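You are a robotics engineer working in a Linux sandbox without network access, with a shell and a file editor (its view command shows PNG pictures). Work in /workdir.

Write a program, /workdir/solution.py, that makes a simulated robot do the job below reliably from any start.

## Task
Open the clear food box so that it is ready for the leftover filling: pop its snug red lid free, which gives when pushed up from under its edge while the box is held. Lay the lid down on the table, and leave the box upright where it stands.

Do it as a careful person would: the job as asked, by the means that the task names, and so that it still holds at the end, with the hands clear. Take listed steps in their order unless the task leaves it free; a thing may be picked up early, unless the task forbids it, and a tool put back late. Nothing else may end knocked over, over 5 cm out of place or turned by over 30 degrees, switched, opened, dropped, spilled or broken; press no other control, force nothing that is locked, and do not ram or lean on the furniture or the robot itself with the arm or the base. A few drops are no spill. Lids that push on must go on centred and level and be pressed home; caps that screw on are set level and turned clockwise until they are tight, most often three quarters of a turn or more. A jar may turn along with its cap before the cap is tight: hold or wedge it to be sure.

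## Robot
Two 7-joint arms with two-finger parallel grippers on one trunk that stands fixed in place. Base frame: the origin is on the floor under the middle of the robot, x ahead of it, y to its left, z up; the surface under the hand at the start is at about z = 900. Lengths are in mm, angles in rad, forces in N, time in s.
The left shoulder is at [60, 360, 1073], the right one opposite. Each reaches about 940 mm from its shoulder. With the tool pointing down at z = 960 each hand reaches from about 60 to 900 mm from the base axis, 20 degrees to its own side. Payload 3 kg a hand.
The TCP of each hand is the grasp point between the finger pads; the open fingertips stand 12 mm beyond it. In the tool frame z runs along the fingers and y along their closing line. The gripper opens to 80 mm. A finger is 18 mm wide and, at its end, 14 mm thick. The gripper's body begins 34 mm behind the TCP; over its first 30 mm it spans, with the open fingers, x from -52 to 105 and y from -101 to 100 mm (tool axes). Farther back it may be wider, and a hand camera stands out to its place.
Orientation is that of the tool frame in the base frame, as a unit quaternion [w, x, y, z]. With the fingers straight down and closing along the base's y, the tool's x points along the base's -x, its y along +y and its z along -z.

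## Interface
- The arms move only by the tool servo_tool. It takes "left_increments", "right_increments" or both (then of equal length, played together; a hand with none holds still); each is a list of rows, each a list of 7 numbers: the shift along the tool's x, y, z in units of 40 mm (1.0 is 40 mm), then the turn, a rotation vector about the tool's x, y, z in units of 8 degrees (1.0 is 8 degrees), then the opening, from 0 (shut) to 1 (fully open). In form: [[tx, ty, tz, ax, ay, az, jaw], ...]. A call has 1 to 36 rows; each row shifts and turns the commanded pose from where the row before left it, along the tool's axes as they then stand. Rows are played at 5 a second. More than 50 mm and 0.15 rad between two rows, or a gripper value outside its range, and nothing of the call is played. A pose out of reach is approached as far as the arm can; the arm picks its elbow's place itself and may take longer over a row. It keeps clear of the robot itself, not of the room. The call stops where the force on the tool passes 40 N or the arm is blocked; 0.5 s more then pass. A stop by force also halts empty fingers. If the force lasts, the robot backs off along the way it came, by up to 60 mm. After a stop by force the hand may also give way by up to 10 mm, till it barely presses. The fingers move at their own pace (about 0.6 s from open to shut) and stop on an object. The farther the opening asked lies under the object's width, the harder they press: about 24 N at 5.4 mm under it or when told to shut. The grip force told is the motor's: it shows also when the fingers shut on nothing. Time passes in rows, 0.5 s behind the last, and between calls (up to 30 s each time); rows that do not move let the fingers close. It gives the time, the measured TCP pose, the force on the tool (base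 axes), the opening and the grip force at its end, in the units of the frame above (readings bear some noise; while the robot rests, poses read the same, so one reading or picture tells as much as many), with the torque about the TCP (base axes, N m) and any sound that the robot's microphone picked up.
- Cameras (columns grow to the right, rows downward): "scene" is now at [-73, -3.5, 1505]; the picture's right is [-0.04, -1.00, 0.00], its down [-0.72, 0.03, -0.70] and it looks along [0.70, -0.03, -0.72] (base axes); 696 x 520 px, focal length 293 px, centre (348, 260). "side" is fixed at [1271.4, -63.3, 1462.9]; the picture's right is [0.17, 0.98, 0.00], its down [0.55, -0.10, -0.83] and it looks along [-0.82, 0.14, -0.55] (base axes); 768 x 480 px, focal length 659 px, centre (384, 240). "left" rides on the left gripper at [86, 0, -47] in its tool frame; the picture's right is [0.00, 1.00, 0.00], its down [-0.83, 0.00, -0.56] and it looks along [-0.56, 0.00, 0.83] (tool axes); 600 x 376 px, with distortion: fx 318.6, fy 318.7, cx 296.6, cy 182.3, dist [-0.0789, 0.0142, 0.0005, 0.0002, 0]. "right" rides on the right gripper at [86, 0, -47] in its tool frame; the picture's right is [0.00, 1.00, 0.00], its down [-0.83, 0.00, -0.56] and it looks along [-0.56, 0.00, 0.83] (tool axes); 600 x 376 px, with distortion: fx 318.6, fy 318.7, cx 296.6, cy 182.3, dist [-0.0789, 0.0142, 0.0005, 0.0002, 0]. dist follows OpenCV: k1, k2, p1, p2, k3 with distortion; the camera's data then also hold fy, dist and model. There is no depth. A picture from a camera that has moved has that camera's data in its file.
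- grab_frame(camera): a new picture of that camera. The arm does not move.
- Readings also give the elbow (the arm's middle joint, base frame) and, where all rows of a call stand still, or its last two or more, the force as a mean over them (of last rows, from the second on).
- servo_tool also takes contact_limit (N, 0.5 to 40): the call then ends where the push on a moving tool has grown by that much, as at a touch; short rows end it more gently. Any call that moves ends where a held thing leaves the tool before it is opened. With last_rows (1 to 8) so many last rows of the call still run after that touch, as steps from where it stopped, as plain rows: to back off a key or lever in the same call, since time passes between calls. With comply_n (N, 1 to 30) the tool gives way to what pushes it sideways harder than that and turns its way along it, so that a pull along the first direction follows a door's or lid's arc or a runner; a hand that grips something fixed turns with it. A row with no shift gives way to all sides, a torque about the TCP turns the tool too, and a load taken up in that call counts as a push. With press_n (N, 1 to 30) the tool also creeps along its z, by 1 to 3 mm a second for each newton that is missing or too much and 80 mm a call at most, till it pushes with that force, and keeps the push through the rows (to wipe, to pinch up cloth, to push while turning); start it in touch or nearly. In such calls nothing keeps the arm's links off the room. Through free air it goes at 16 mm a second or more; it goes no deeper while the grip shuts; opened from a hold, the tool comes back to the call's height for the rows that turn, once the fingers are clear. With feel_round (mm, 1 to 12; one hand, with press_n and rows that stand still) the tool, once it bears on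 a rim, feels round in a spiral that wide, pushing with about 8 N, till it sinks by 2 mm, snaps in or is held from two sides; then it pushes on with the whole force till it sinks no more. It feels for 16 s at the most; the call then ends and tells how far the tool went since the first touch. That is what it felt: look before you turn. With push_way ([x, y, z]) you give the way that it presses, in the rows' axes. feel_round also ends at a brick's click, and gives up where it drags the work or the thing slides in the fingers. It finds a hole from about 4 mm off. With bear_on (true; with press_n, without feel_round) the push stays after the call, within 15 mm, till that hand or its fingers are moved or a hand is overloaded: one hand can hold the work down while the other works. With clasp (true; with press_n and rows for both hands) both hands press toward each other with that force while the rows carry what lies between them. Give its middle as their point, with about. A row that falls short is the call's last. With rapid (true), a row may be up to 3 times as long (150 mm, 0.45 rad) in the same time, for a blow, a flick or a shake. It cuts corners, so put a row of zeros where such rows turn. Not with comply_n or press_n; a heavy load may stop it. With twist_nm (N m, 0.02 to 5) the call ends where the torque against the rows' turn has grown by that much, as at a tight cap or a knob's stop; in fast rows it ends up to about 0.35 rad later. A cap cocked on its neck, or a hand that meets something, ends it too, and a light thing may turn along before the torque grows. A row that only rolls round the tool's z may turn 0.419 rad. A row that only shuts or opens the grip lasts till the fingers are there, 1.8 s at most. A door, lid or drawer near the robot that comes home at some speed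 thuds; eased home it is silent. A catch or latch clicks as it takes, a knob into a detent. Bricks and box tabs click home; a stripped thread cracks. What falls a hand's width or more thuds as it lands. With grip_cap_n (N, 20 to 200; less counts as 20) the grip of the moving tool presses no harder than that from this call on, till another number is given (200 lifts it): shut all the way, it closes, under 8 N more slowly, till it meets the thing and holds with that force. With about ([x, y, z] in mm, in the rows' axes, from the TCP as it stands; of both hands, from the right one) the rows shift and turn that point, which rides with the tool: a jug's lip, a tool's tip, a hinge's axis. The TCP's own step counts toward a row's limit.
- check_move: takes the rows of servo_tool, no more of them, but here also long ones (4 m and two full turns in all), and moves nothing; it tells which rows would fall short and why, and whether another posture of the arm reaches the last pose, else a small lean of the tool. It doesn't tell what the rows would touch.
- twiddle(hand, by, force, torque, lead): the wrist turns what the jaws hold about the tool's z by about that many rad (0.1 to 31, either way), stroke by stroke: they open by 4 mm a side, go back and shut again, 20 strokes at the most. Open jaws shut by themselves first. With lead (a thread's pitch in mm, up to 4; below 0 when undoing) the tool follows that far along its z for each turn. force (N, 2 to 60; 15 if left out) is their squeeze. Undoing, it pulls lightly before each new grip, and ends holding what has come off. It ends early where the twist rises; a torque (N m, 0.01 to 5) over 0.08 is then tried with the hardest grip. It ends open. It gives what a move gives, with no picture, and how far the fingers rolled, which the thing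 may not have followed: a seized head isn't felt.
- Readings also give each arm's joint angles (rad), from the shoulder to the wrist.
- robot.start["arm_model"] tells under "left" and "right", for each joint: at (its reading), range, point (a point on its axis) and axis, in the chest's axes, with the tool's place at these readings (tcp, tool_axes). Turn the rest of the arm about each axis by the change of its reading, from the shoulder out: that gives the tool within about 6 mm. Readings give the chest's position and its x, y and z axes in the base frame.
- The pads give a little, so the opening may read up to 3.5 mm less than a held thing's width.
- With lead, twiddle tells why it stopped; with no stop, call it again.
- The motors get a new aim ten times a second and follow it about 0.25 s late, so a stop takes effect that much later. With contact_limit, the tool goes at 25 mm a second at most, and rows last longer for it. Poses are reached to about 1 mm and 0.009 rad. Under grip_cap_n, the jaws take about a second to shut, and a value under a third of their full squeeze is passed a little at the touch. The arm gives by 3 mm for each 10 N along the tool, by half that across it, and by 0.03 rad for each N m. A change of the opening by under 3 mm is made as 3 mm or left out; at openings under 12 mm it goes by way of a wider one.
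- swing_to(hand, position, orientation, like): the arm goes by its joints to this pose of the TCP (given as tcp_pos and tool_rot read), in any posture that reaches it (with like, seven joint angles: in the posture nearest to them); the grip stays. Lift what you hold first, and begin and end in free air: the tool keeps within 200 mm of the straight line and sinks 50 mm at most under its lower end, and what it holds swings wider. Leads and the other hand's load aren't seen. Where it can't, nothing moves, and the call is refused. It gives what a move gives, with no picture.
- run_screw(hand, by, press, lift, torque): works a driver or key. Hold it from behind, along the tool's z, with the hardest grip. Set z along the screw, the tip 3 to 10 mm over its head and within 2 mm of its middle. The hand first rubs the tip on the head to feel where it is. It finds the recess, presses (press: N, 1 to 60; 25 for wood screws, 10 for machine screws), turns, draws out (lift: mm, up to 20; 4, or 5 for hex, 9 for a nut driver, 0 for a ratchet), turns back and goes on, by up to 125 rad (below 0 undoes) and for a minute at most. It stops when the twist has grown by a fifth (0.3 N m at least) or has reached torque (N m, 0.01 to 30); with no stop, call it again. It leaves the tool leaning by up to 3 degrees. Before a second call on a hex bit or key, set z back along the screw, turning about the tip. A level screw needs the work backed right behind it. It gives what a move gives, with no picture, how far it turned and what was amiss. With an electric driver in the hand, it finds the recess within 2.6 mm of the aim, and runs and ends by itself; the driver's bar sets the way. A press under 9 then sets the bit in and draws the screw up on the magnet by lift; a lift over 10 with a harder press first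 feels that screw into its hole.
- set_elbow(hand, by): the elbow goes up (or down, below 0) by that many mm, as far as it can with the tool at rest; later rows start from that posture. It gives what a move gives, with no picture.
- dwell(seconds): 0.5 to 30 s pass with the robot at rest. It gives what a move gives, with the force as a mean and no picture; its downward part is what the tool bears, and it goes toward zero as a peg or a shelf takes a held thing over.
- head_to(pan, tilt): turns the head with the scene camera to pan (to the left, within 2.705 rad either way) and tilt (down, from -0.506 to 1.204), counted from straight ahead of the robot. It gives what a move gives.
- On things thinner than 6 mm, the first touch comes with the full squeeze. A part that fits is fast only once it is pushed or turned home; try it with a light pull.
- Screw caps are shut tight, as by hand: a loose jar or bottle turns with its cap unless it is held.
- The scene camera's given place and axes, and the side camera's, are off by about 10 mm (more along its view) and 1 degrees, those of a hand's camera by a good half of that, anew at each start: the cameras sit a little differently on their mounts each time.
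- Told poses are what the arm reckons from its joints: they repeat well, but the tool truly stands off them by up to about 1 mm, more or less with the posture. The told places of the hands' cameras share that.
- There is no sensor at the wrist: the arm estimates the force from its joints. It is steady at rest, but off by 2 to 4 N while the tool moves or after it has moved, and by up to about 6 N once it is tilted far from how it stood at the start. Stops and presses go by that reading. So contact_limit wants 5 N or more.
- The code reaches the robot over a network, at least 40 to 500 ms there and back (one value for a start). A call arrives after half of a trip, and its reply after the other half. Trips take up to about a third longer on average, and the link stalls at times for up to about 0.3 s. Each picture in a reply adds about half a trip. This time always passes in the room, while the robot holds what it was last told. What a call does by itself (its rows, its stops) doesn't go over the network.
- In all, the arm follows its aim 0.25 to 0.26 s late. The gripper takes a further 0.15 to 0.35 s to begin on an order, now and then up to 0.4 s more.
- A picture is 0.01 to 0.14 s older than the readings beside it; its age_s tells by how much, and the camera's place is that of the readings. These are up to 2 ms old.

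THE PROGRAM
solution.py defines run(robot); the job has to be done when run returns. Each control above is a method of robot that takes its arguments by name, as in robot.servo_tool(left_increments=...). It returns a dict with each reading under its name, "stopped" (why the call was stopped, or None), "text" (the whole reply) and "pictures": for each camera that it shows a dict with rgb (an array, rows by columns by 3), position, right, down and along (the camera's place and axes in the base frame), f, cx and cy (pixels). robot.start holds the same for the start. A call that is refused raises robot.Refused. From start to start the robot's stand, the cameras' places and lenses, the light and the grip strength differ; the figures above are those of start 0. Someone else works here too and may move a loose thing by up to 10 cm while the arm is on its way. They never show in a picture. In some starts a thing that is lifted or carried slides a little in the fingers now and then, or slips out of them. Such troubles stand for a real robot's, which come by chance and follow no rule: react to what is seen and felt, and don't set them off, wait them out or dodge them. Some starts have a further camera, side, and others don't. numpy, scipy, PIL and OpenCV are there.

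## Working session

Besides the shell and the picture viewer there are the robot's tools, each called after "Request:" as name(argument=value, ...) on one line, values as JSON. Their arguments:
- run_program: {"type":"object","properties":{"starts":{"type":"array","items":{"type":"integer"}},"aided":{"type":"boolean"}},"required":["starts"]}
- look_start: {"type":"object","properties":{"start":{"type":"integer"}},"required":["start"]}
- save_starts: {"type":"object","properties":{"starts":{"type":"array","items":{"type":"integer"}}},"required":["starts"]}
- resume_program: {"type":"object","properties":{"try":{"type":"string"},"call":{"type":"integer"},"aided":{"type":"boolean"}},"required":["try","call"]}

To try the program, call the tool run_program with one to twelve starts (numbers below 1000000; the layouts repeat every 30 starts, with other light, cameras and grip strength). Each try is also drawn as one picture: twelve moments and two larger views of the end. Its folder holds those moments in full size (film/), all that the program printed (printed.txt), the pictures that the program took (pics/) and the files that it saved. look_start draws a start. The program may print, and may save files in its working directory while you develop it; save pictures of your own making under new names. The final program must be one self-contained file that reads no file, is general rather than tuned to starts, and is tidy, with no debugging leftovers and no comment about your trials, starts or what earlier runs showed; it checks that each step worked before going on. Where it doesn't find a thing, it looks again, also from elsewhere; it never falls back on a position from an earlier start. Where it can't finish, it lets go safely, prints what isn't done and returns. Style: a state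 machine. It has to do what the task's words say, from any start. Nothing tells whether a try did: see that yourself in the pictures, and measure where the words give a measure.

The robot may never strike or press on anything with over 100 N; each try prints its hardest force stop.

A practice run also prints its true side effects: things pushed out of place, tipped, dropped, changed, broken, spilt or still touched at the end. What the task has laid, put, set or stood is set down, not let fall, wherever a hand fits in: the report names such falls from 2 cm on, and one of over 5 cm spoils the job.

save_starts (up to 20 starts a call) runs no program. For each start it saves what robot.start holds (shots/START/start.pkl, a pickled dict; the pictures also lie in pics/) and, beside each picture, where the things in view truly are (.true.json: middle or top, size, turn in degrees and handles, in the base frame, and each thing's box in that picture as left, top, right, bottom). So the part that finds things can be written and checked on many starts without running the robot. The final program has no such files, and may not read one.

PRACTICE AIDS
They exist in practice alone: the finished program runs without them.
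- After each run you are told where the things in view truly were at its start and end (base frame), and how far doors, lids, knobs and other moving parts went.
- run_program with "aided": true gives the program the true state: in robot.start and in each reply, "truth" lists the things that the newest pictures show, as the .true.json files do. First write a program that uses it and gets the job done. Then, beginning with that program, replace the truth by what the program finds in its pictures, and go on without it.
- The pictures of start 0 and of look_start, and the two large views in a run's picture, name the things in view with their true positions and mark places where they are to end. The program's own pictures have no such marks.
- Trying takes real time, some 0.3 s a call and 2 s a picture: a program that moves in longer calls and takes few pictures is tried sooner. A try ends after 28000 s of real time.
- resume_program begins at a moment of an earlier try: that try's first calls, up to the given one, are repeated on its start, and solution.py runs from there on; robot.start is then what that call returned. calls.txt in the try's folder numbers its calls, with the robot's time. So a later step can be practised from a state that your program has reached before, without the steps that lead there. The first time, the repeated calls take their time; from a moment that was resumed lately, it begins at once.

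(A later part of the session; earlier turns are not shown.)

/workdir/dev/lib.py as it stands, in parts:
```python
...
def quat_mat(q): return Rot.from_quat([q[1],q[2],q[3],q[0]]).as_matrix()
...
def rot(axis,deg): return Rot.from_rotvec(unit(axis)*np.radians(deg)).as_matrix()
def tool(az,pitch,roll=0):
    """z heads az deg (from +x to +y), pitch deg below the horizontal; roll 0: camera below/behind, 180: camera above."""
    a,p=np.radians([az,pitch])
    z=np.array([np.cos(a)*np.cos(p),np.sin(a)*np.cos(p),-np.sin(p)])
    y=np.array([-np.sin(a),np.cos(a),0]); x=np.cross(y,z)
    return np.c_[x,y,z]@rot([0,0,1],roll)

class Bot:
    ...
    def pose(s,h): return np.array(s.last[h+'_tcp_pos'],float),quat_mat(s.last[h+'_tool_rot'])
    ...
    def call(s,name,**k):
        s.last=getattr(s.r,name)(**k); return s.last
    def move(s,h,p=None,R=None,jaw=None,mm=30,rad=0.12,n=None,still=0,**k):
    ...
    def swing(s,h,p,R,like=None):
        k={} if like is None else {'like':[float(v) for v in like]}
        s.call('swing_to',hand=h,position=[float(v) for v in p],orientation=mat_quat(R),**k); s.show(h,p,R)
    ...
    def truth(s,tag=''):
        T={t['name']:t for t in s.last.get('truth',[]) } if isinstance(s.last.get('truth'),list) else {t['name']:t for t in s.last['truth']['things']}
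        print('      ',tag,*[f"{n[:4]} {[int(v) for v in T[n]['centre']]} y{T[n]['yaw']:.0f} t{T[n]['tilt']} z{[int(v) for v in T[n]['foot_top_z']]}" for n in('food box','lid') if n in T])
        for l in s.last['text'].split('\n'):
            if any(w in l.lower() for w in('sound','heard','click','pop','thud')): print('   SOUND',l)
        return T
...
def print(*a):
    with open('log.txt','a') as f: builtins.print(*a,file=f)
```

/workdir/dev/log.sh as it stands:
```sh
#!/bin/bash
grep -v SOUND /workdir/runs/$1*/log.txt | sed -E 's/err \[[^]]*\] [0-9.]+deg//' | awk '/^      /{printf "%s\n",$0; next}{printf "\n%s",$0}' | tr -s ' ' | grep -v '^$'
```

View /tmp/a.png

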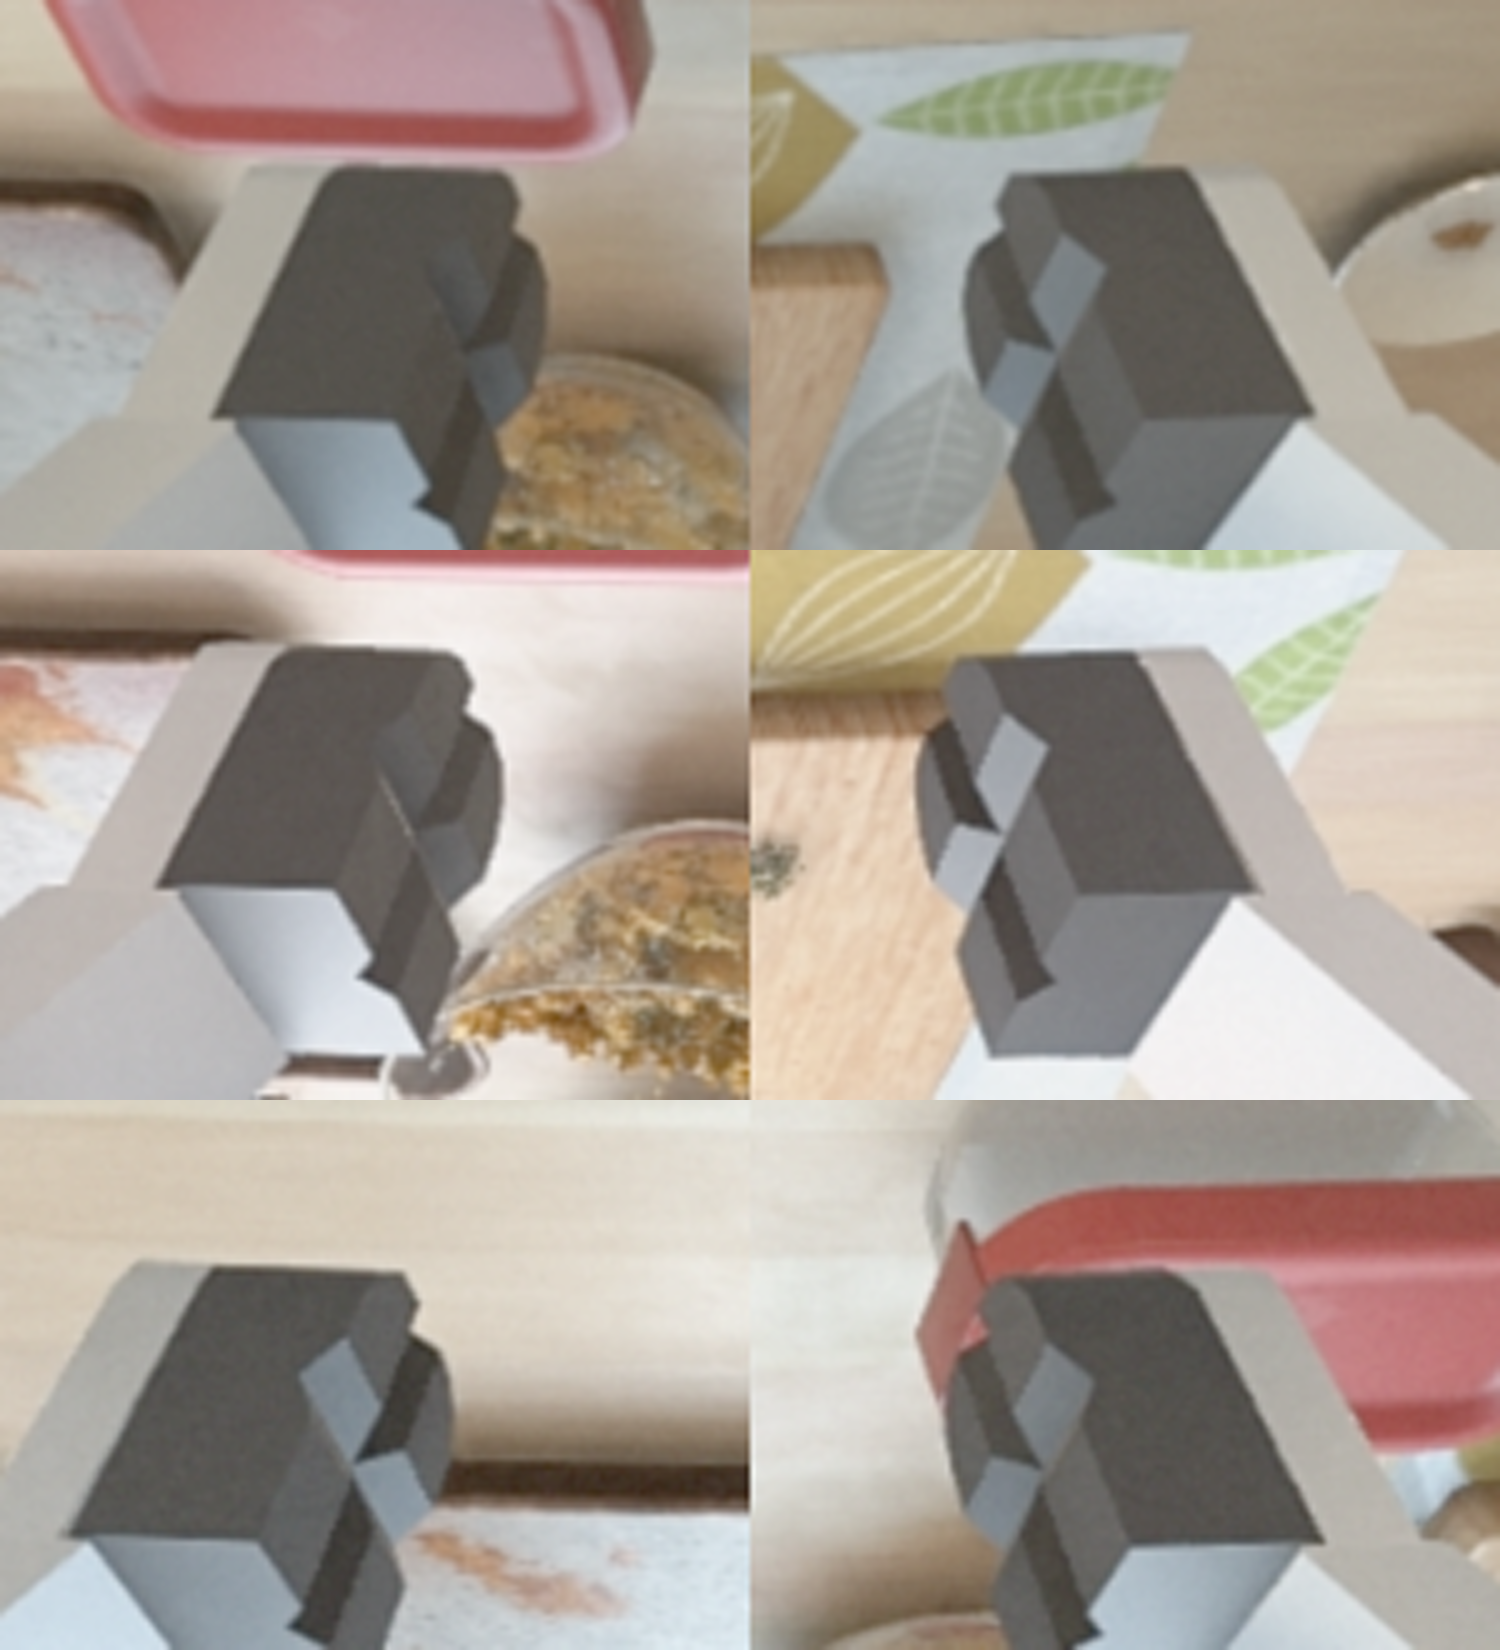

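```bash
cd /workdir; cat > dev/aided2.py <<'E'

import pickle
def run(robot):
    b=Bot(robot); D=[]
    def box():
        T=b.truth(); t=T.get('food box') or T['lid']; return np.array([*t['centre'][:2],900.]),t['yaw']+90
    def snap(cam,tag):
        r=robot.grab_frame(camera=cam); b.last={**b.last,**r}
        D.append(dict(tag=tag,cam=cam,pic=r['pictures'][cam],read={k:v for k,v in r.items() if k not in('pictures','text')}))
    try:
        b.call('head_to',pan=0,tilt=0.65); snap('scene','scene')
        c,yaw=box()
        def H(s,h=33): 
            return c+rot([0,0,1],yaw)@[0,-s,h],tool(90+yaw,26,180)
        def Pn(back=0,th=43,d=3.5):
            R=tool(yaw,th,90); A=c+rot([0,0,1],yaw)@[-49,5,51]
            return A+R[:,1]*10.3+R[:,2]*(d-12-back),R
        b.swing('right',*H(170,140),like=[0.16,0.89,0.15,1.28,1.13,1.03,1.16]); snap('right','H170')
        b.move('right',*H(140,70),still=1); snap('right','H140')
        b.move('right',*H(110),still=1); snap('right','H110')
        b.move('right',*H(80),mm=8)
        b.move('right',*H(63),mm=4)
        b.move('right',jaw=0,still=2); box()
        b.swing('left',c+[-170,230,230],tool(0,60,90),like=[0.36,0.47,0.07,1.79,-1.2,0.5,0]); snap('left','survey')
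        b.move('left',*Pn(110),jaw=0.5,still=1); snap('left','P110')
        b.move('left',*Pn(25),still=1); snap('left','P25')
        b.move('left',*Pn(0),mm=5); snap('left','P0')
        b.move('left',jaw=0,still=2); box()
        P,R=Pn(0)
        b.move('left',P+[0,0,12],R,mm=2); box()
        b.move('left',P+[0,0,28],R,mm=4); snap('left','lift'); box()
        A=c+[-49-118,45,0]; R2=tool(0,56,90)
        def at(a,R): return A+[0,0,a]+R[:,1]*10+R[:,2]*(3.5-12),R
        b.move('left',*at(79,tool(0,43,90)),mm=15); box()
        b.move('left',*at(33,R2),mm=8); box()
        b.move('left',*at(25,R2),mm=3); snap('left','down'); box()
        b.move('left',jaw=0.4,still=2); box()
        p,_=b.pose('left')
        b.move('left',p+[-12,0,3],mm=4); box()
        b.move('left',p+[-40,0,110],still=1); snap('left','laid'); box()
        b.move('right',jaw=1,still=2); box()
        b.move('right',*H(120),mm=8); box()
        b.move('right',*H(170,140),still=1); snap('right','end'); box()
        snap('scene','sceneend')
    finally:
        pickle.dump(D,open('data.pkl','wb'))
E
cat dev/lib.py dev/aided2.py > solution.py
```

```text
(no output)
```

Request:
run_program(starts=[0,1,2], aided=true)

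```text
start 0: the program ran to its end; ended at 53 s after 36 calls; force stops 0; side effects: none; picture: runs/012_start0/film.png
truly, at the start (base frame, mm): food box middle [780.0, 50.0, 930.0], turned -90.0 degrees; lid middle [780.0, 50.0, 959.0], turned -90.0 degrees
truly, at the end (base frame, mm): food box middle [780.0, 50.0, 930.0], turned -90.0 degrees; lid middle [661.0, 91.0, 913.0], turned -90.0 degrees; right table drawer middle [829.0, -250.0, 778.0], slid to 0.0 (shut 0.0, open 360.0); glass mixing bowl middle [1103.0, 52.0, 951.0], turned -90.0 degrees; pumpkin filling middle [1098.0, 51.0, 932.0]; stained baking tray middle [1089.0, -310.0, 912.0], turned -89.0 degrees; burnt pumpkin scrap middle [1182.0, -176.0, 904.0], turned -90.0 degrees; left table drawer middle [829.0, 350.0, 778.0], slid to 0.0 (shut 0.0, open 360.0)
truly, parts that move: right table drawer slides from 0 (shut) to 360 (open) mm: 0 at the start, 0 to 0 on the way, 0 at the end; left table drawer slides from 0 (shut) to 360 (open) mm: 0 at the start, 0 to 0 on the way, 0 at the end

start 1: the program ran to its end; ended at 48 s after 36 calls; force stops 0; side effects: none; picture: runs/012_start1/film.png
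truly, at the start (base frame, mm): food box middle [830.0, 0.0, 930.0], turned -90.0 degrees; lid middle [830.0, 0.0, 959.0], turned -90.0 degrees
truly, at the end (base frame, mm): food box middle [830.0, 0.0, 930.0], turned -90.0 degrees; lid middle [709.0, 39.0, 913.0], turned -90.0 degrees; right table drawer middle [879.0, -300.0, 778.0], slid to 0.0 (shut 0.0, open 360.0); glass mixing bowl middle [1152.0, 2.0, 951.0], turned -90.0 degrees; pumpkin filling middle [1148.0, 1.0, 932.0]; stained baking tray middle [1139.0, -360.0, 912.0], turned -89.0 degrees; burnt pumpkin scrap middle [1232.0, -226.0, 904.0], turned -90.0 degrees
truly, parts that move: right table drawer slides from 0 (shut) to 360 (open) mm: 0 at the start, 0 to 0 on the way, 0 at the end; left table drawer slides from 0 (shut) to 360 (open) mm: 0 at the start, 0 to 0 on the way, 0 at the end

start 2: the program ran to its end; ended at 43 s after 36 calls; force stops 0; side effects: none; picture: runs/012_start2/film.png
truly, at the start (base frame, mm): food box middle [780.0, 0.0, 930.0], turned -90.0 degrees; lid middle [780.0, 0.0, 959.0], turned -90.0 degrees
truly, at the end (base frame, mm): food box middle [780.0, 0.0, 930.0], turned -90.0 degrees; lid middle [664.0, 39.0, 913.0], turned -92.0 degrees; right table drawer middle [829.0, -300.0, 778.0], slid to 0.0 (shut 0.0, open 360.0); glass mixing bowl middle [1102.0, 2.0, 951.0], turned -90.0 degrees; pumpkin filling middle [1098.0, 1.0, 932.0]; stained baking tray middle [1089.0, -360.0, 912.0], turned -89.0 degrees; burnt pumpkin scrap middle [1182.0, -226.0, 904.0], turned -90.0 degrees; left table drawer middle [829.0, 300.0, 778.0], slid to 0.0 (shut 0.0, open 360.0)
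truly, parts that move: right table drawer slides from 0 (shut) to 360 (open) mm: 0 at the start, 0 to 0 on the way, 0 at the end; left table drawer slides from 0 (shut) to 360 (open) mm: 0 at the start, 0 to 0 on the way, 0 at the end
```

```bash
cd /workdir; cat > dev/sheet2.py <<'E'
import sys,pickle,cv2,numpy as np
D=pickle.load(open(f'/workdir/runs/{sys.argv[1]}/data.pkl','rb'))
ims=[]
for d in D:
    im=cv2.resize(d['pic']['rgb'],(600,376)).copy(); cv2.putText(im,d['tag'],(5,20),0,.7,(0,0,255),2); ims.append(im)
while len(ims)%3: ims.append(ims[0]*0)
cv2.imwrite('/tmp/a.png',np.vstack([np.hstack(ims[i:i+3]) for i in range(0,len(ims),3)])[...,::-1])
E
python dev/sheet2.py 012_start0; python - <<'E'
import pickle,numpy as np,sys
sys.path.insert(0,'/workdir/dev'); from lib import quat_mat
from builtins import print
for r in (0,1):
  for d in pickle.load(open(f'/workdir/runs/012_start{r}/data.pkl','rb')):
    h=d['cam']
    if h=='scene': continue
    c=d['pic']; R=quat_mat(d['read'][h+'_tool_rot']); p=np.array(d['read'][h+'_tcp_pos'])
    print(d['tag'],h,np.round(R.T@(np.array(c['position'])-p),1),np.round(R.T@c['along'],3),np.round(R.T@c['right'],3),d['read'][h+'_opening'],c['age_s'])
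E
```

```text
Traceback (most recent call last):
  File "<stdin>", line 8, in <module>
KeyError: 'right_tool_rot'
```

View /tmp/a.png

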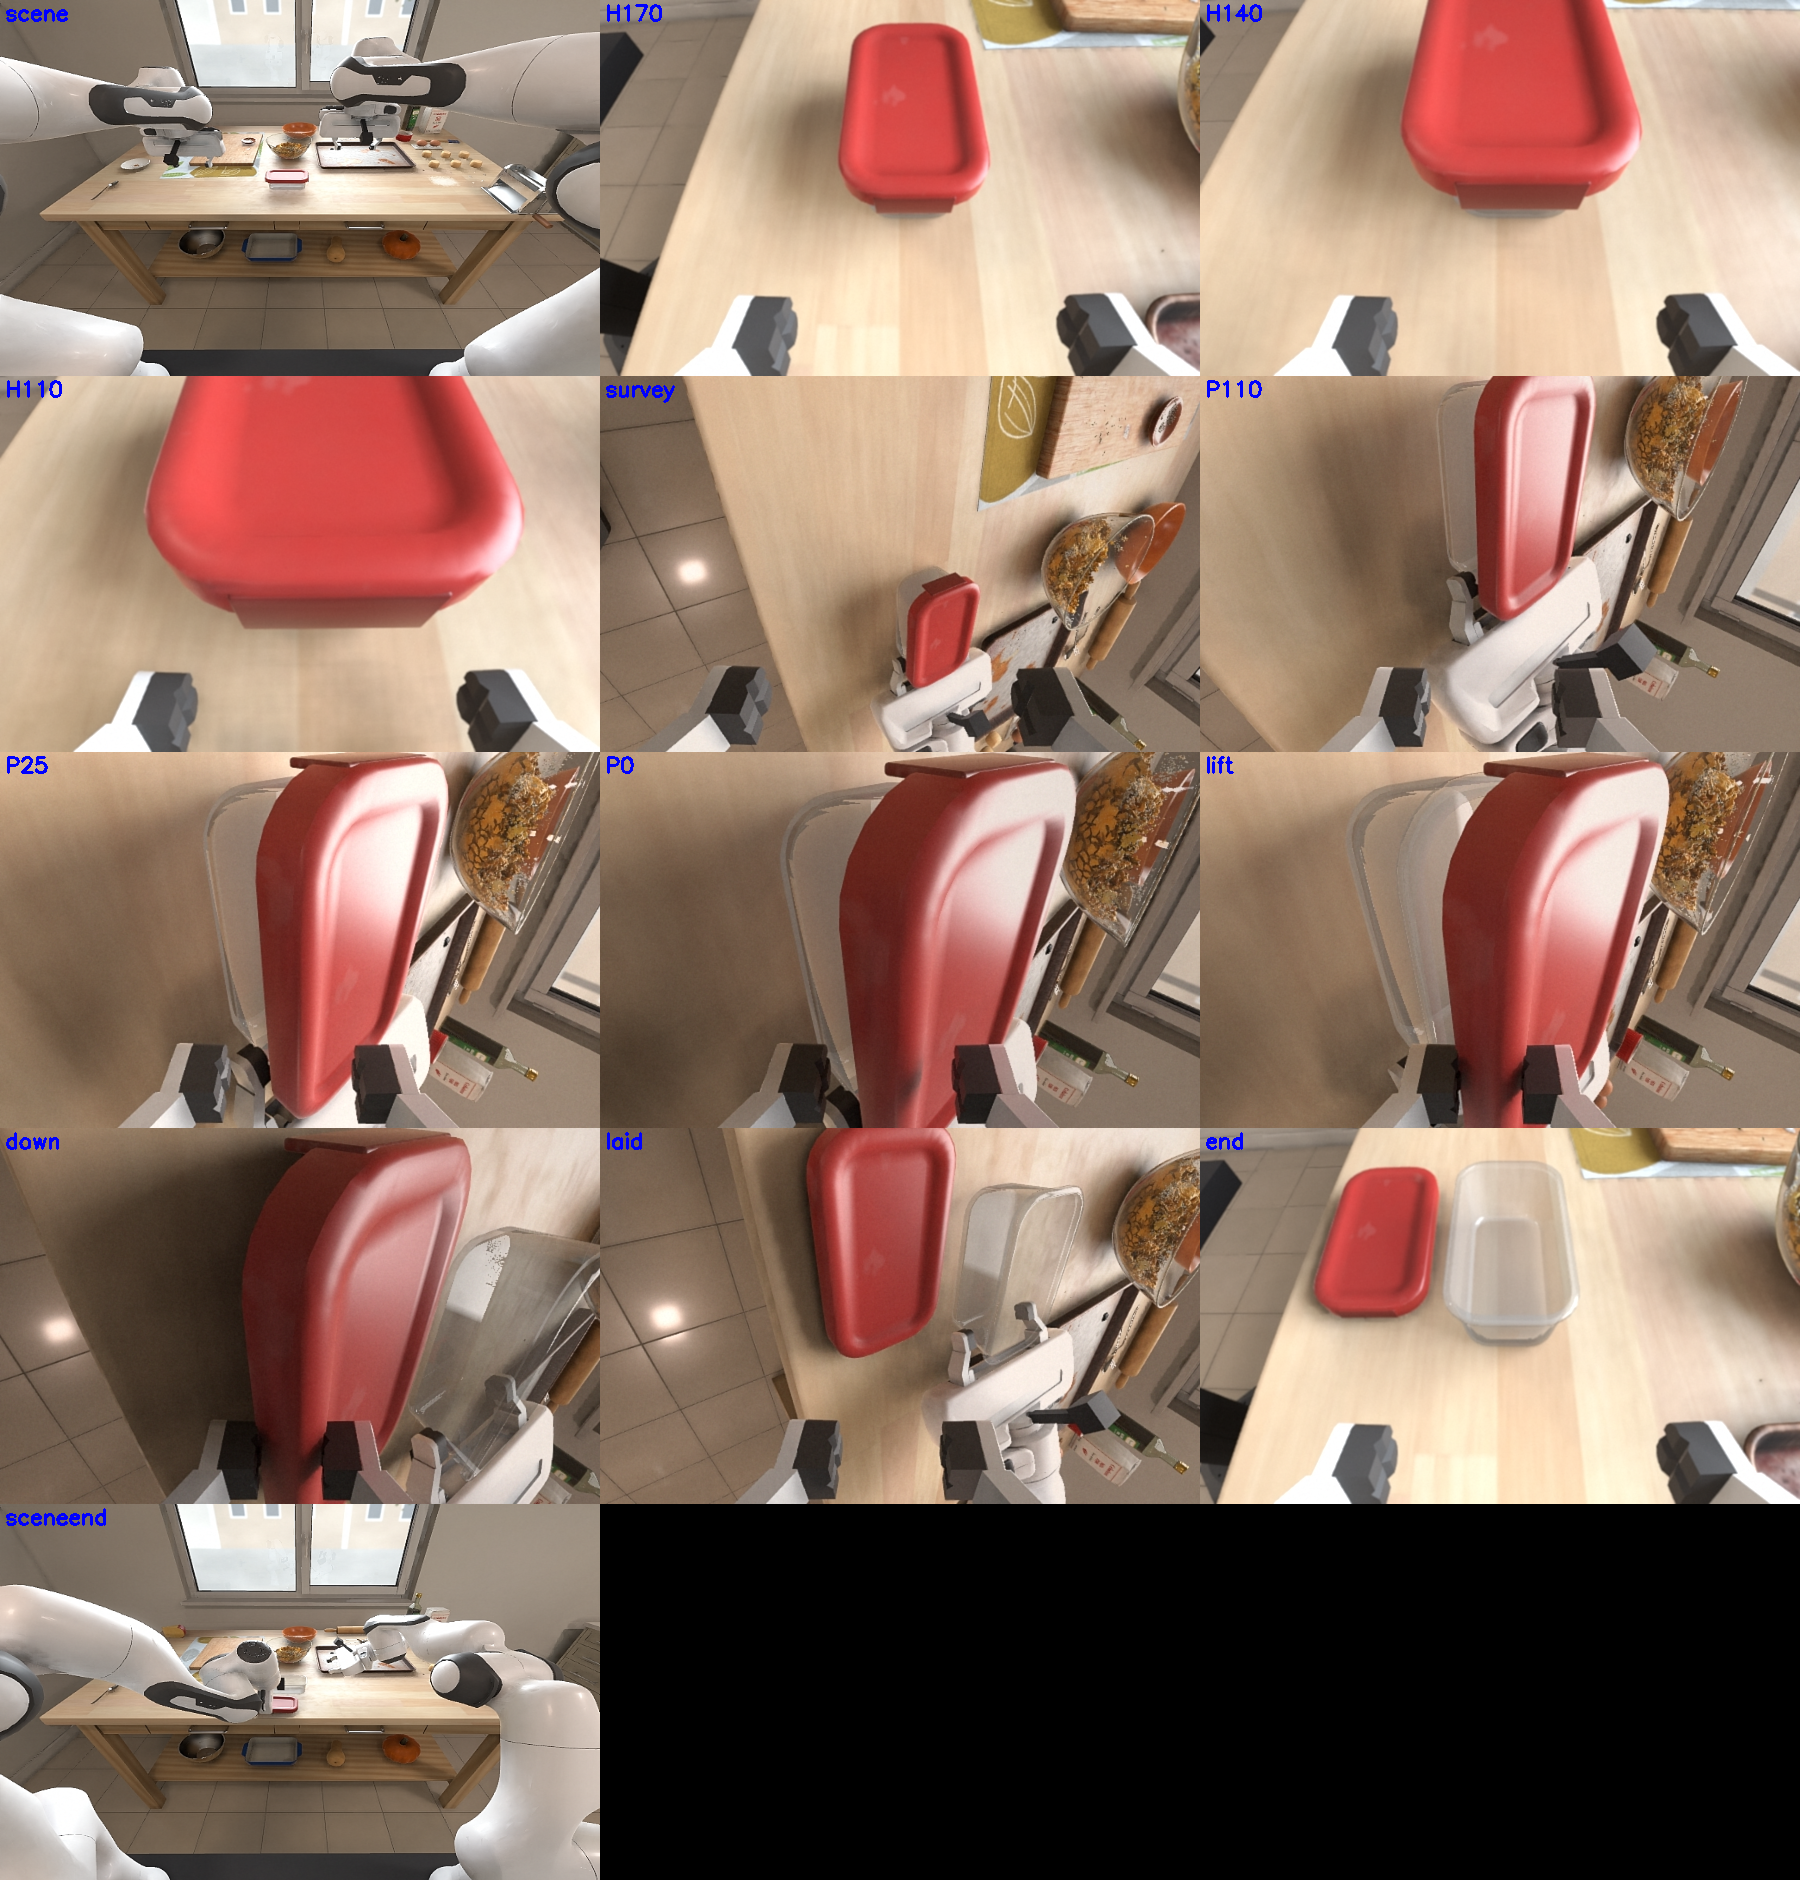

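```bash
cd /workdir; sed -i "s/read={k:v for k,v in r.items() if k not in('pictures','text')}))/read={k:v for k,v in b.last.items() if k not in('pictures','text')},after={k:v for k,v in robot.dwell(seconds=0.5).items() if k not in('pictures','text')}))/" dev/aided2.py; cat dev/lib.py dev/aided2.py > solution.py; grep -n after solution.py | head -3
```

```text
67:        D.append(dict(tag=tag,cam=cam,pic=r['pictures'][cam],read={k:v for k,v in b.last.items() if k not in('pictures','text')},after={k:v for k,v in robot.dwell(seconds=0.5).items() if k not in('pictures','text')}))
```

Request:
run_program(starts=[3,4,5,6,7,8,19,22,23,24,25,26], aided=true)

```text
start 3: the program ran to its end; ended at 60 s after 49 calls; force stops 0; side effects: none; picture: runs/013_start3/film.png
truly, at the start (base frame, mm): food box middle [780.0, 50.0, 930.0], turned -90.0 degrees; lid middle [780.0, 50.0, 959.0], turned -90.0 degrees
truly, at the end (base frame, mm): food box middle [780.0, 49.0, 930.0], turned -90.0 degrees; lid middle [660.0, 90.0, 913.0], turned -89.0 degrees; right table drawer middle [829.0, -250.0, 778.0], slid to 0.0 (shut 0.0, open 360.0); glass mixing bowl middle [1103.0, 52.0, 951.0], turned -90.0 degrees; pumpkin filling middle [1098.0, 51.0, 932.0]; stained baking tray middle [1089.0, -310.0, 912.0], turned -89.0 degrees; burnt pumpkin scrap middle [1182.0, -176.0, 904.0], turned -90.0 degrees; left table drawer middle [829.0, 350.0, 778.0], slid to 0.0 (shut 0.0, open 360.0)
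truly, parts that move: right table drawer slides from 0 (shut) to 360 (open) mm: 0 at the start, 0 to 0 on the way, 0 at the end; left table drawer slides from 0 (shut) to 360 (open) mm: 0 at the start, 0 to 0 on the way, 0 at the end

start 4: the program ran to its end; ended at 56 s after 49 calls; force stops 0; side effects: none; picture: runs/013_start4/film.png
truly, at the start (base frame, mm): food box middle [830.0, 0.0, 930.0], turned -90.0 degrees; lid middle [830.0, 0.0, 959.0], turned -90.0 degrees
truly, at the end (base frame, mm): food box middle [830.0, 1.0, 930.0], turned -90.0 degrees; lid middle [710.0, 40.0, 913.0], turned -90.0 degrees; right table drawer middle [879.0, -300.0, 778.0], slid to 0.0 (shut 0.0, open 360.0); glass mixing bowl middle [1152.0, 2.0, 951.0], turned -90.0 degrees; pumpkin filling middle [1148.0, 1.0, 932.0]; stained baking tray middle [1139.0, -360.0, 912.0], turned -89.0 degrees; burnt pumpkin scrap middle [1232.0, -226.0, 904.0], turned -90.0 degrees
truly, parts that move: right table drawer slides from 0 (shut) to 360 (open) mm: 0 at the start, 0 to 0 on the way, 0 at the end; left table drawer slides from 0 (shut) to 360 (open) mm: 0 at the start, 0 to 0 on the way, 0 at the end

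start 5: the program ran to its end; ended at 58 s after 49 calls; force stops 0; side effects: none; picture: runs/013_start5/film.png
truly, at the start (base frame, mm): food box middle [780.0, 0.0, 930.0], turned -90.0 degrees; lid middle [780.0, 0.0, 959.0], turned -90.0 degrees
truly, at the end (base frame, mm): food box middle [780.0, 0.0, 930.0], turned -90.0 degrees; lid middle [660.0, 40.0, 913.0], turned -90.0 degrees; right table drawer middle [829.0, -300.0, 778.0], slid to 0.0 (shut 0.0, open 360.0); glass mixing bowl middle [1102.0, 2.0, 951.0], turned -90.0 degrees; pumpkin filling middle [1098.0, 1.0, 932.0]; stained baking tray middle [1089.0, -360.0, 912.0], turned -89.0 degrees; burnt pumpkin scrap middle [1182.0, -226.0, 904.0], turned -90.0 degrees; left table drawer middle [829.0, 300.0, 778.0], slid to 0.0 (shut 0.0, open 360.0)
truly, parts that move: right table drawer slides from 0 (shut) to 360 (open) mm: 0 at the start, 0 to 0 on the way, 0 at the end; left table drawer slides from 0 (shut) to 360 (open) mm: 0 at the start, 0 to 0 on the way, 0 at the end

start 6: the program ran to its end; ended at 78 s after 49 calls; force stops 0; side effects: none; picture: runs/013_start6/film.png
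truly, at the start (base frame, mm): food box middle [780.0, 50.0, 930.0], turned -90.0 degrees; lid middle [780.0, 50.0, 959.0], turned -90.0 degrees
truly, at the end (base frame, mm): food box middle [779.0, 50.0, 930.0], turned -90.0 degrees; lid middle [659.0, 89.0, 913.0], turned -90.0 degrees; right table drawer middle [829.0, -250.0, 778.0], slid to 0.0 (shut 0.0, open 360.0); glass mixing bowl middle [1103.0, 52.0, 951.0], turned -90.0 degrees; pumpkin filling middle [1098.0, 51.0, 932.0]; stained baking tray middle [1089.0, -310.0, 912.0], turned -89.0 degrees; burnt pumpkin scrap middle [1182.0, -176.0, 904.0], turned -90.0 degrees; left table drawer middle [829.0, 350.0, 778.0], slid to 0.0 (shut 0.0, open 360.0)
truly, parts that move: right table drawer slides from 0 (shut) to 360 (open) mm: 0 at the start, 0 to 0 on the way, 0 at the end; left table drawer slides from 0 (shut) to 360 (open) mm: 0 at the start, 0 to 0 on the way, 0 at the end

start 7: the program ran to its end; ended at 57 s after 49 calls; force stops 0; side effects: none; picture: runs/013_start7/film.png
truly, at the start (base frame, mm): food box middle [830.0, 0.0, 930.0], turned -90.0 degrees
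truly, at the end (base frame, mm): food box middle [830.0, 0.0, 930.0], turned -90.0 degrees; lid middle [710.0, 40.0, 913.0], turned -89.0 degrees; right table drawer middle [879.0, -300.0, 778.0], slid to 0.0 (shut 0.0, open 360.0); glass mixing bowl middle [1152.0, 2.0, 951.0], turned -90.0 degrees; pumpkin filling middle [1148.0, 1.0, 932.0]; stained baking tray middle [1139.0, -360.0, 912.0], turned -89.0 degrees; burnt pumpkin scrap middle [1232.0, -226.0, 904.0], turned -90.0 degrees; left table drawer middle [879.0, 300.0, 778.0], slid to 0.0 (shut 0.0, open 360.0)
truly, parts that move: right table drawer slides from 0 (shut) to 360 (open) mm: 0 at the start, 0 to 0 on the way, 0 at the end; left table drawer slides from 0 (shut) to 360 (open) mm: 0 at the start, 0 to 0 on the way, 0 at the end

start 8: the program ran to its end; ended at 71 s after 49 calls; force stops 0; side effects: none; picture: runs/013_start8/film.png
truly, at the start (base frame, mm): food box middle [780.0, 0.0, 930.0], turned -90.0 degrees; lid middle [780.0, 0.0, 959.0], turned -90.0 degrees; left table drawer middle [829.0, 300.0, 778.0], slid to 0.0 (shut 0.0, open 360.0)
truly, at the end (base frame, mm): food box middle [780.0, 0.0, 930.0], turned -90.0 degrees; lid middle [661.0, 41.0, 913.0], turned -89.0 degrees; right table drawer middle [829.0, -300.0, 778.0], slid to 0.0 (shut 0.0, open 360.0); glass mixing bowl middle [1102.0, 2.0, 951.0], turned -90.0 degrees; pumpkin filling middle [1098.0, 1.0, 932.0]; stained baking tray middle [1089.0, -360.0, 912.0], turned -89.0 degrees; burnt pumpkin scrap middle [1182.0, -226.0, 904.0], turned -90.0 degrees; left table drawer middle [829.0, 300.0, 778.0], slid to 0.0 (shut 0.0, open 360.0)
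truly, parts that move: left table drawer slides from 0 (shut) to 360 (open) mm: 0 at the start, 0 to 0 on the way, 0 at the end; right table drawer slides from 0 (shut) to 360 (open) mm: 0 at the start, 0 to 0 on the way, 0 at the end

start 19: the program ran to its end; ended at 56 s after 49 calls; force stops 0; side effects: none; picture: runs/013_start19/film.png
truly, at the start (base frame, mm): food box middle [830.0, 0.0, 930.0], turned -90.0 degrees; lid middle [830.0, 0.0, 959.0], turned -90.0 degrees
truly, at the end (base frame, mm): food box middle [830.0, 0.0, 930.0], turned -90.0 degrees; lid middle [710.0, 40.0, 913.0], turned -90.0 degrees; right table drawer middle [879.0, -300.0, 778.0], slid to 0.0 (shut 0.0, open 360.0); glass mixing bowl middle [1152.0, 2.0, 951.0], turned -90.0 degrees; pumpkin filling middle [1148.0, 1.0, 932.0]; stained baking tray middle [1139.0, -360.0, 912.0], turned -89.0 degrees; burnt pumpkin scrap middle [1232.0, -226.0, 904.0], turned -90.0 degrees; left table drawer middle [879.0, 300.0, 778.0], slid to 0.0 (shut 0.0, open 360.0)
truly, parts that move: right table drawer slides from 0 (shut) to 360 (open) mm: 0 at the start, 0 to 0 on the way, 0 at the end; left table drawer slides from 0 (shut) to 360 (open) mm: 0 at the start, 0 to 0 on the way, 0 at the end

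start 22: the program ran to its end; ended at 58 s after 49 calls; force stops 0; side effects: none; picture: runs/013_start22/film.png
truly, at the start (base frame, mm): food box middle [780.0, 0.0, 930.0], turned -90.0 degrees; lid middle [780.0, 0.0, 959.0], turned -90.0 degrees
truly, at the end (base frame, mm): food box middle [780.0, 1.0, 930.0], turned -90.0 degrees; lid middle [660.0, 41.0, 913.0], turned -89.0 degrees; right table drawer middle [829.0, -300.0, 778.0], slid to 0.0 (shut 0.0, open 360.0); glass mixing bowl middle [1102.0, 2.0, 951.0], turned -90.0 degrees; pumpkin filling middle [1098.0, 1.0, 932.0]; stained baking tray middle [1089.0, -360.0, 912.0], turned -89.0 degrees; burnt pumpkin scrap middle [1182.0, -226.0, 904.0], turned -90.0 degrees; left table drawer middle [829.0, 300.0, 778.0], slid to 0.0 (shut 0.0, open 360.0)
truly, parts that move: right table drawer slides from 0 (shut) to 360 (open) mm: 0 at the start, 0 to 0 on the way, 0 at the end; left table drawer slides from 0 (shut) to 360 (open) mm: 0 at the start, 0 to 0 on the way, 0 at the end

start 23: the program ran to its end; ended at 54 s after 49 calls; force stops 0; side effects: none; picture: runs/013_start23/film.png
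truly, at the start (base frame, mm): food box middle [830.0, 0.0, 930.0], turned -90.0 degrees; lid middle [830.0, 0.0, 959.0], turned -90.0 degrees
truly, at the end (base frame, mm): food box middle [831.0, 1.0, 930.0], turned -90.0 degrees; lid middle [709.0, 40.0, 913.0], turned -90.0 degrees; right table drawer middle [879.0, -300.0, 778.0], slid to 0.0 (shut 0.0, open 360.0); glass mixing bowl middle [1152.0, 2.0, 951.0], turned -90.0 degrees; pumpkin filling middle [1148.0, 1.0, 932.0]; stained baking tray middle [1139.0, -360.0, 912.0], turned -89.0 degrees; burnt pumpkin scrap middle [1232.0, -226.0, 904.0], turned -90.0 degrees; left table drawer middle [879.0, 300.0, 778.0], slid to 0.0 (shut 0.0, open 360.0)
truly, parts that move: right table drawer slides from 0 (shut) to 360 (open) mm: 0 at the start, 0 to 0 on the way, 0 at the end; left table drawer slides from 0 (shut) to 360 (open) mm: 0 at the start, 0 to 0 on the way, 0 at the end

start 24: the program ran to its end; ended at 59 s after 49 calls; force stops 0; side effects: none; picture: runs/013_start24/film.png
truly, at the start (base frame, mm): food box middle [780.0, 0.0, 930.0], turned -90.0 degrees; lid middle [780.0, 0.0, 959.0], turned -90.0 degrees
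truly, at the end (base frame, mm): food box middle [780.0, 0.0, 930.0], turned -90.0 degrees; lid middle [659.0, 39.0, 913.0], turned -90.0 degrees; right table drawer middle [829.0, -300.0, 778.0], slid to 0.0 (shut 0.0, open 360.0); glass mixing bowl middle [1102.0, 2.0, 951.0], turned -90.0 degrees; pumpkin filling middle [1098.0, 1.0, 932.0]; stained baking tray middle [1089.0, -360.0, 912.0], turned -89.0 degrees; burnt pumpkin scrap middle [1182.0, -226.0, 904.0], turned -90.0 degrees
truly, parts that move: right table drawer slides from 0 (shut) to 360 (open) mm: 0 at the start, 0 to 0 on the way, 0 at the end; left table drawer slides from 0 (shut) to 360 (open) mm: 0 at the start, 0 to 0 on the way, 0 at the end

start 25: the program ran to its end; ended at 54 s after 49 calls; force stops 0; side effects: none; picture: runs/013_start25/film.png
truly, at the start (base frame, mm): food box middle [780.0, 0.0, 930.0], turned -90.0 degrees; lid middle [780.0, 0.0, 959.0], turned -90.0 degrees; left table drawer middle [829.0, 300.0, 778.0], slid to 0.0 (shut 0.0, open 360.0)
truly, at the end (base frame, mm): food box middle [780.0, 0.0, 930.0], turned -90.0 degrees; lid middle [659.0, 39.0, 913.0], turned -90.0 degrees; right table drawer middle [829.0, -300.0, 778.0], slid to 0.0 (shut 0.0, open 360.0); glass mixing bowl middle [1102.0, 2.0, 951.0], turned -90.0 degrees; pumpkin filling middle [1098.0, 1.0, 932.0]; stained baking tray middle [1089.0, -360.0, 912.0], turned -89.0 degrees; burnt pumpkin scrap middle [1182.0, -226.0, 904.0], turned -90.0 degrees; left table drawer middle [829.0, 300.0, 778.0], slid to 0.0 (shut 0.0, open 360.0)
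truly, parts that move: left table drawer slides from 0 (shut) to 360 (open) mm: 0 at the start, 0 to 0 on the way, 0 at the end; right table drawer slides from 0 (shut) to 360 (open) mm: 0 at the start, 0 to 0 on the way, 0 at the end

start 26: the program ran to its end; ended at 80 s after 49 calls; force stops 0; side effects: none; picture: runs/013_start26/film.png
truly, at the start (base frame, mm): food box middle [780.0, 0.0, 930.0], turned -90.0 degrees; lid middle [780.0, 0.0, 959.0], turned -90.0 degrees
truly, at the end (base frame, mm): food box middle [780.0, 0.0, 930.0], turned -90.0 degrees; lid middle [661.0, 41.0, 913.0], turned -90.0 degrees; right table drawer middle [829.0, -300.0, 778.0], slid to 0.0 (shut 0.0, open 360.0); glass mixing bowl middle [1102.0, 2.0, 951.0], turned -90.0 degrees; pumpkin filling middle [1098.0, 1.0, 932.0]; stained baking tray middle [1089.0, -360.0, 912.0], turned -89.0 degrees; burnt pumpkin scrap middle [1182.0, -226.0, 904.0], turned -90.0 degrees
truly, parts that move: right table drawer slides from 0 (shut) to 360 (open) mm: 0 at the start, 0 to 0 on the way, 0 at the end; left table drawer slides from 0 (shut) to 360 (open) mm: 0 at the start, 0 to 0 on the way, 0 at the end
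```

```bash
cd /workdir; python - <<'E'
import pickle,numpy as np,sys
sys.path.insert(0,'/workdir/dev'); from lib import quat_mat
from builtins import print
for r in (3,6):
  for d in pickle.load(open(f'/workdir/runs/013_start{r}/data.pkl','rb')):
    h=d['cam']
    if h=='scene': continue
    c=d['pic']; R=quat_mat(d['read'][h+'_tool_rot']); p=np.array(d['read'][h+'_tcp_pos'])
    print(d['tag'],h,np.round(R.T@(np.array(c['position'])-p),1),np.round(R.T@c['along'],3),np.round(R.T@c['right'],3),d['read'][h+'_opening'],c['age_s'],np.round(np.array(d['after'][h+'_tcp_pos'])-p,1))
E
dev/log.sh 013_start19 | cut -c1-220
```

```text
H170 right [ 85.3  -0.3 -46.8] [-0.563  0.002  0.827] [ 0.     1.    -0.002] 80.1 0.03 [-0.1  0.  -0.3]
H140 right [ 85.9  -0.2 -46.8] [-0.562  0.     0.827] [0.001 1.    0.   ] 80.1 0.039 [-0.1 -0.1  0.2]
H110 right [ 86.1  -0.  -46.9] [-0.562 -0.     0.827] [0. 1. 0.] 80.1 0.035 [ 0.  -0.1  0. ]
survey left [ 85.8   0.4 -47.1] [-0.562  0.002  0.827] [ 0.001  1.    -0.002] 80.1 0.036 [0.  0.2 0. ]
P110 left [ 86.    0.7 -46.6] [-0.563 -0.001  0.827] [-0.002  1.    -0.   ] 39.9 0.036 [0.2 0.4 0.2]
P25 left [ 85.5   0.6 -46.9] [-0.562  0.     0.827] [-0.     1.    -0.001] 39.9 0.032 [ 0.  -0.1  0.1]
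P0 left [ 85.5   0.2 -47.1] [-0.563  0.001  0.827] [ 0.001  1.    -0.   ] 39.9 0.032 [-0.3 -0.4 -0.1]
lift left [ 85.6   0.5 -46.6] [-0.563  0.     0.826] [-0.  1. -0.] 19.2 0.047 [ 0.  -0.1 -0.1]
down left [ 85.6   0.6 -46.8] [-0.561  0.     0.828] [-0.  1. -0.] 18.9 0.05 [-0.1 -0.1 -0.4]
laid left [ 85.7   0.8 -46.7] [-0.562  0.     0.827] [-0.  1. -0.] 31.8 0.022 [ 0.1  0.1 -0.3]
end right [ 85.8  -0.  -47. ] [-0.561  0.     0.828] [0. 1. 0.] 80.1 0.045 [0. 0. 0.]
H170 right [ 85.8  -1.  -47.9] [-0.562  0.003  0.827] [ 0.004  1.    -0.001] 80.0 0.038 [0.  0.1 0.3]
H140 right [ 85.8  -0.6 -47.9] [-0.562  0.     0.827] [0.001 1.    0.   ] 80.0 0.051 [-0.1  0.   0.2]
H110 right [ 85.7  -0.8 -48.2] [-0.562  0.003  0.827] [ 0.002  1.    -0.003] 80.0 0.044 [ 0.1 -0.3  0.2]
survey left [ 87.   -0.6 -47.7] [-0.562  0.001  0.827] [ 0.001  1.    -0.001] 80.0 0.048 [-0.3  0.   0.1]
P110 left [ 87.1   0.  -47.3] [-0.563  0.     0.827] [-0.001  1.    -0.001] 40.1 0.026 [0.  0.2 0. ]
P25 left [ 86.6  -0.5 -47.5] [-0.563  0.002  0.826] [-0.002  1.    -0.003] 40.1 0.052 [ 0.  -0.2  0.1]
P0 left [ 86.8   0.5 -46.7] [-0.561  0.001  0.828] [ 0.001  1.    -0.001] 40.1 0.039 [ 1.3  0.  -0.2]
lift left [ 86.6  -0.2 -47.7] [-0.562  0.     0.827] [-0.  1. -0.] 19.2 0.049 [ 0.  -0.1  0.1]
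down left [ 86.8  -0.3 -47.1] [-0.563 -0.001  0.826] [-0.001  1.     0.   ] 19.0 0.032 [ 0.   0.1 -0.1]
laid left [ 86.8  -0.4 -47.7] [-0.562  0.001  0.827] [-0.001  1.    -0.002] 31.9 0.035 [-0.1 -0.1 -0.1]
end right [ 85.5  -0.8 -47.5] [-0.562  0.002  0.827] [ 0.001  1.    -0.001] 80.0 0.036 [ 0.   0.1 -0.1]
 food [830, 0, 930] y-90 t0 z[900, 961] lid [830, 0, 959] y-90 t0 z[951, 968]
5.3 r [ 830. -169.6 1040.7] F[-3.5, 2.4, -3.2] oF[1.7, 0.5, -0.4] op 79.9/79.9 g 0.1 
7.9 r [ 830. -140.1 968.8] F[-3.3, 1.4, -1.9] oF[0.8, -0.2, -0.4] op 79.9/79.9 g 0.0 
10.3 r [ 829.7 -109.8 933.5] F[-2.9, 1.6, -1.1] oF[1.3, 0.4, 0.8] op 79.9/79.9 g 0.0 
12.9 r [830.3 -80. 933.9] F[-3.6, 2.0, -1.2] oF[1.2, 0.1, 0.7] op 79.9/79.9 g 0.1 
14.5 r [829.5 -63.8 932. ] F[-2.8, 1.8, -0.9] oF[1.0, -0.5, 1.0] op 79.9/79.9 g 0.0 
16.1 r [829.7 -63.9 932.2] F[-2.9, 1.8, -0.8] oF[1.1, -0.5, 0.9] op 77.2/79.9 g 41.9 food [830, 0, 930] y-90 t0 z[900, 961] lid [830, 0, 959] y-90 t0 z[951, 968]
18.6 l [ 660.1 229.9 1130.1] F[-0.1, 0.9, 1.4] oF[-3.1, 2.0, -0.3] op 79.9/77.2 g 0.1 
22.6 l [ 701.2 4.7 1040.1] F[-1.5, 2.4, 0.3] oF[-3.1, 2.1, -0.6] op 40.0/77.2 g 0.0 
25.3 l [763.9 5. 981.9] F[-2.1, 1.0, 0.6] oF[-3.0, 2.3, -0.5] op 40.0/77.2 g 0.2 
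28.3 l [781.5 4.8 964.3] F[-1.3, 2.7, 0.4] oF[-3.2, 2.1, -0.5] op 40.0/77.2 g 0.1 
31.1 l [781.6 5. 964.8] F[-1.4, 2.7, 1.1] oF[-2.9, 2.0, -0.4] op 19.2/77.2 g 42.4 food [830, 0, 930] y-90 t0 z[900, 961] lid [830, 0, 959] y-90 t0 z[951, 968]
32.9 l [781.9 5. 975.7] F[-1.2, 2.0, -0.9] oF[-2.8, 2.3, -0.4] op 18.9/77.2 g 42.0 heard:pop food [830, 0, 930] y-90 t0 z[900, 961] lid [830, 0, 970] y-90 t1 z[960, 979]
34.5 l [782. 5.2 992.1] F[-2.4, 2.4, -1.3] oF[-2.7, 2.5, -0.4] op 18.9/77.2 g 41.8 food [830, 0, 930] y-90 t0 z[900, 961] lid [830, 1, 986] y-90 t1 z[977, 995]
38.1 l [663.6 44.4 991. ] F[-0.8, 1.5, -1.4] oF[-2.8, 2.5, -0.2] op 18.9/77.2 g 41.9 food [830, 0, 930] y-90 t0 z[900, 961] lid [712, 40, 985] y-90 t1 z[976, 995]
40.0 l [666.3 44.5 946.5] F[-1.6, 0.6, 1.4] oF[-2.9, 2.0, 0.1] op 18.9/77.2 g 41.9 food [830, 0, 930] y-90 t0 z[900, 961] lid [712, 40, 930] y-90 t13 z[910, 950]
41.2 l [666.7 45.1 939.3] F[-0.9, 0.5, 3.6] oF[-2.8, 2.1, 0.2] op 18.9/77.2 g 41.7 food [830, 0, 930] y-90 t0 z[900, 961] lid [713, 41, 923] y-90 t14 z[903, 943]
43.8 l [666.6 45.4 937.5] F[0.1, 0.5, 0.4] oF[-2.9, 2.1, 0.2] op 31.9/77.2 g 0.1 food [830, 0, 930] y-90 t0 z[900, 961] lid [710, 40, 913] y-90 t3 z[900, 927]
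45.2 l [654.8 45.5 940.7] F[-0.1, 1.7, -0.2] oF[-2.8, 2.0, 0.2] op 31.9/77.2 g 0.1 food [830, 0, 930] y-90 t0 z[900, 961] lid [710, 40, 913] y-90 t3 z[900, 927]
46.8 l [ 626.6 45.4 1047.3] F[0.8, 0.7, -0.8] oF[-3.2, 2.0, -0.3] op 31.9/77.2 g 0.1 food [830, 0, 930] y-90 t0 z[900, 961] lid [710, 40, 913] y-90 t3 z[900, 927]
49.2 r [829.5 -63.5 932.1] F[-3.1, 2.0, -0.2] oF[0.7, 0.7, -0.8] op 79.9/31.9 g 0.0 food [830, 0, 930] y-90 t0 z[900, 961] lid [710, 40, 913] y-90 t3 z[900, 927]
51.4 r [ 830. -119.8 933.4] F[-3.6, 3.1, -0.8] oF[-0.1, 2.0, 0.1] op 79.9/31.9 g 0.1 food [830, 0, 930] y-90 t0 z[900, 961] lid [710, 40, 913] y-90 t3 z[900, 927]
53.0 r [ 830.5 -170.4 1040.4] F[-2.0, 0.4, -1.2] oF[-1.4, 1.8, -0.4] op 79.9/31.9 g 0.1 food [830, 0, 930] y-90 t0 z[900, 961] lid [710, 40, 913] y-90 t3 z[900, 927]
```

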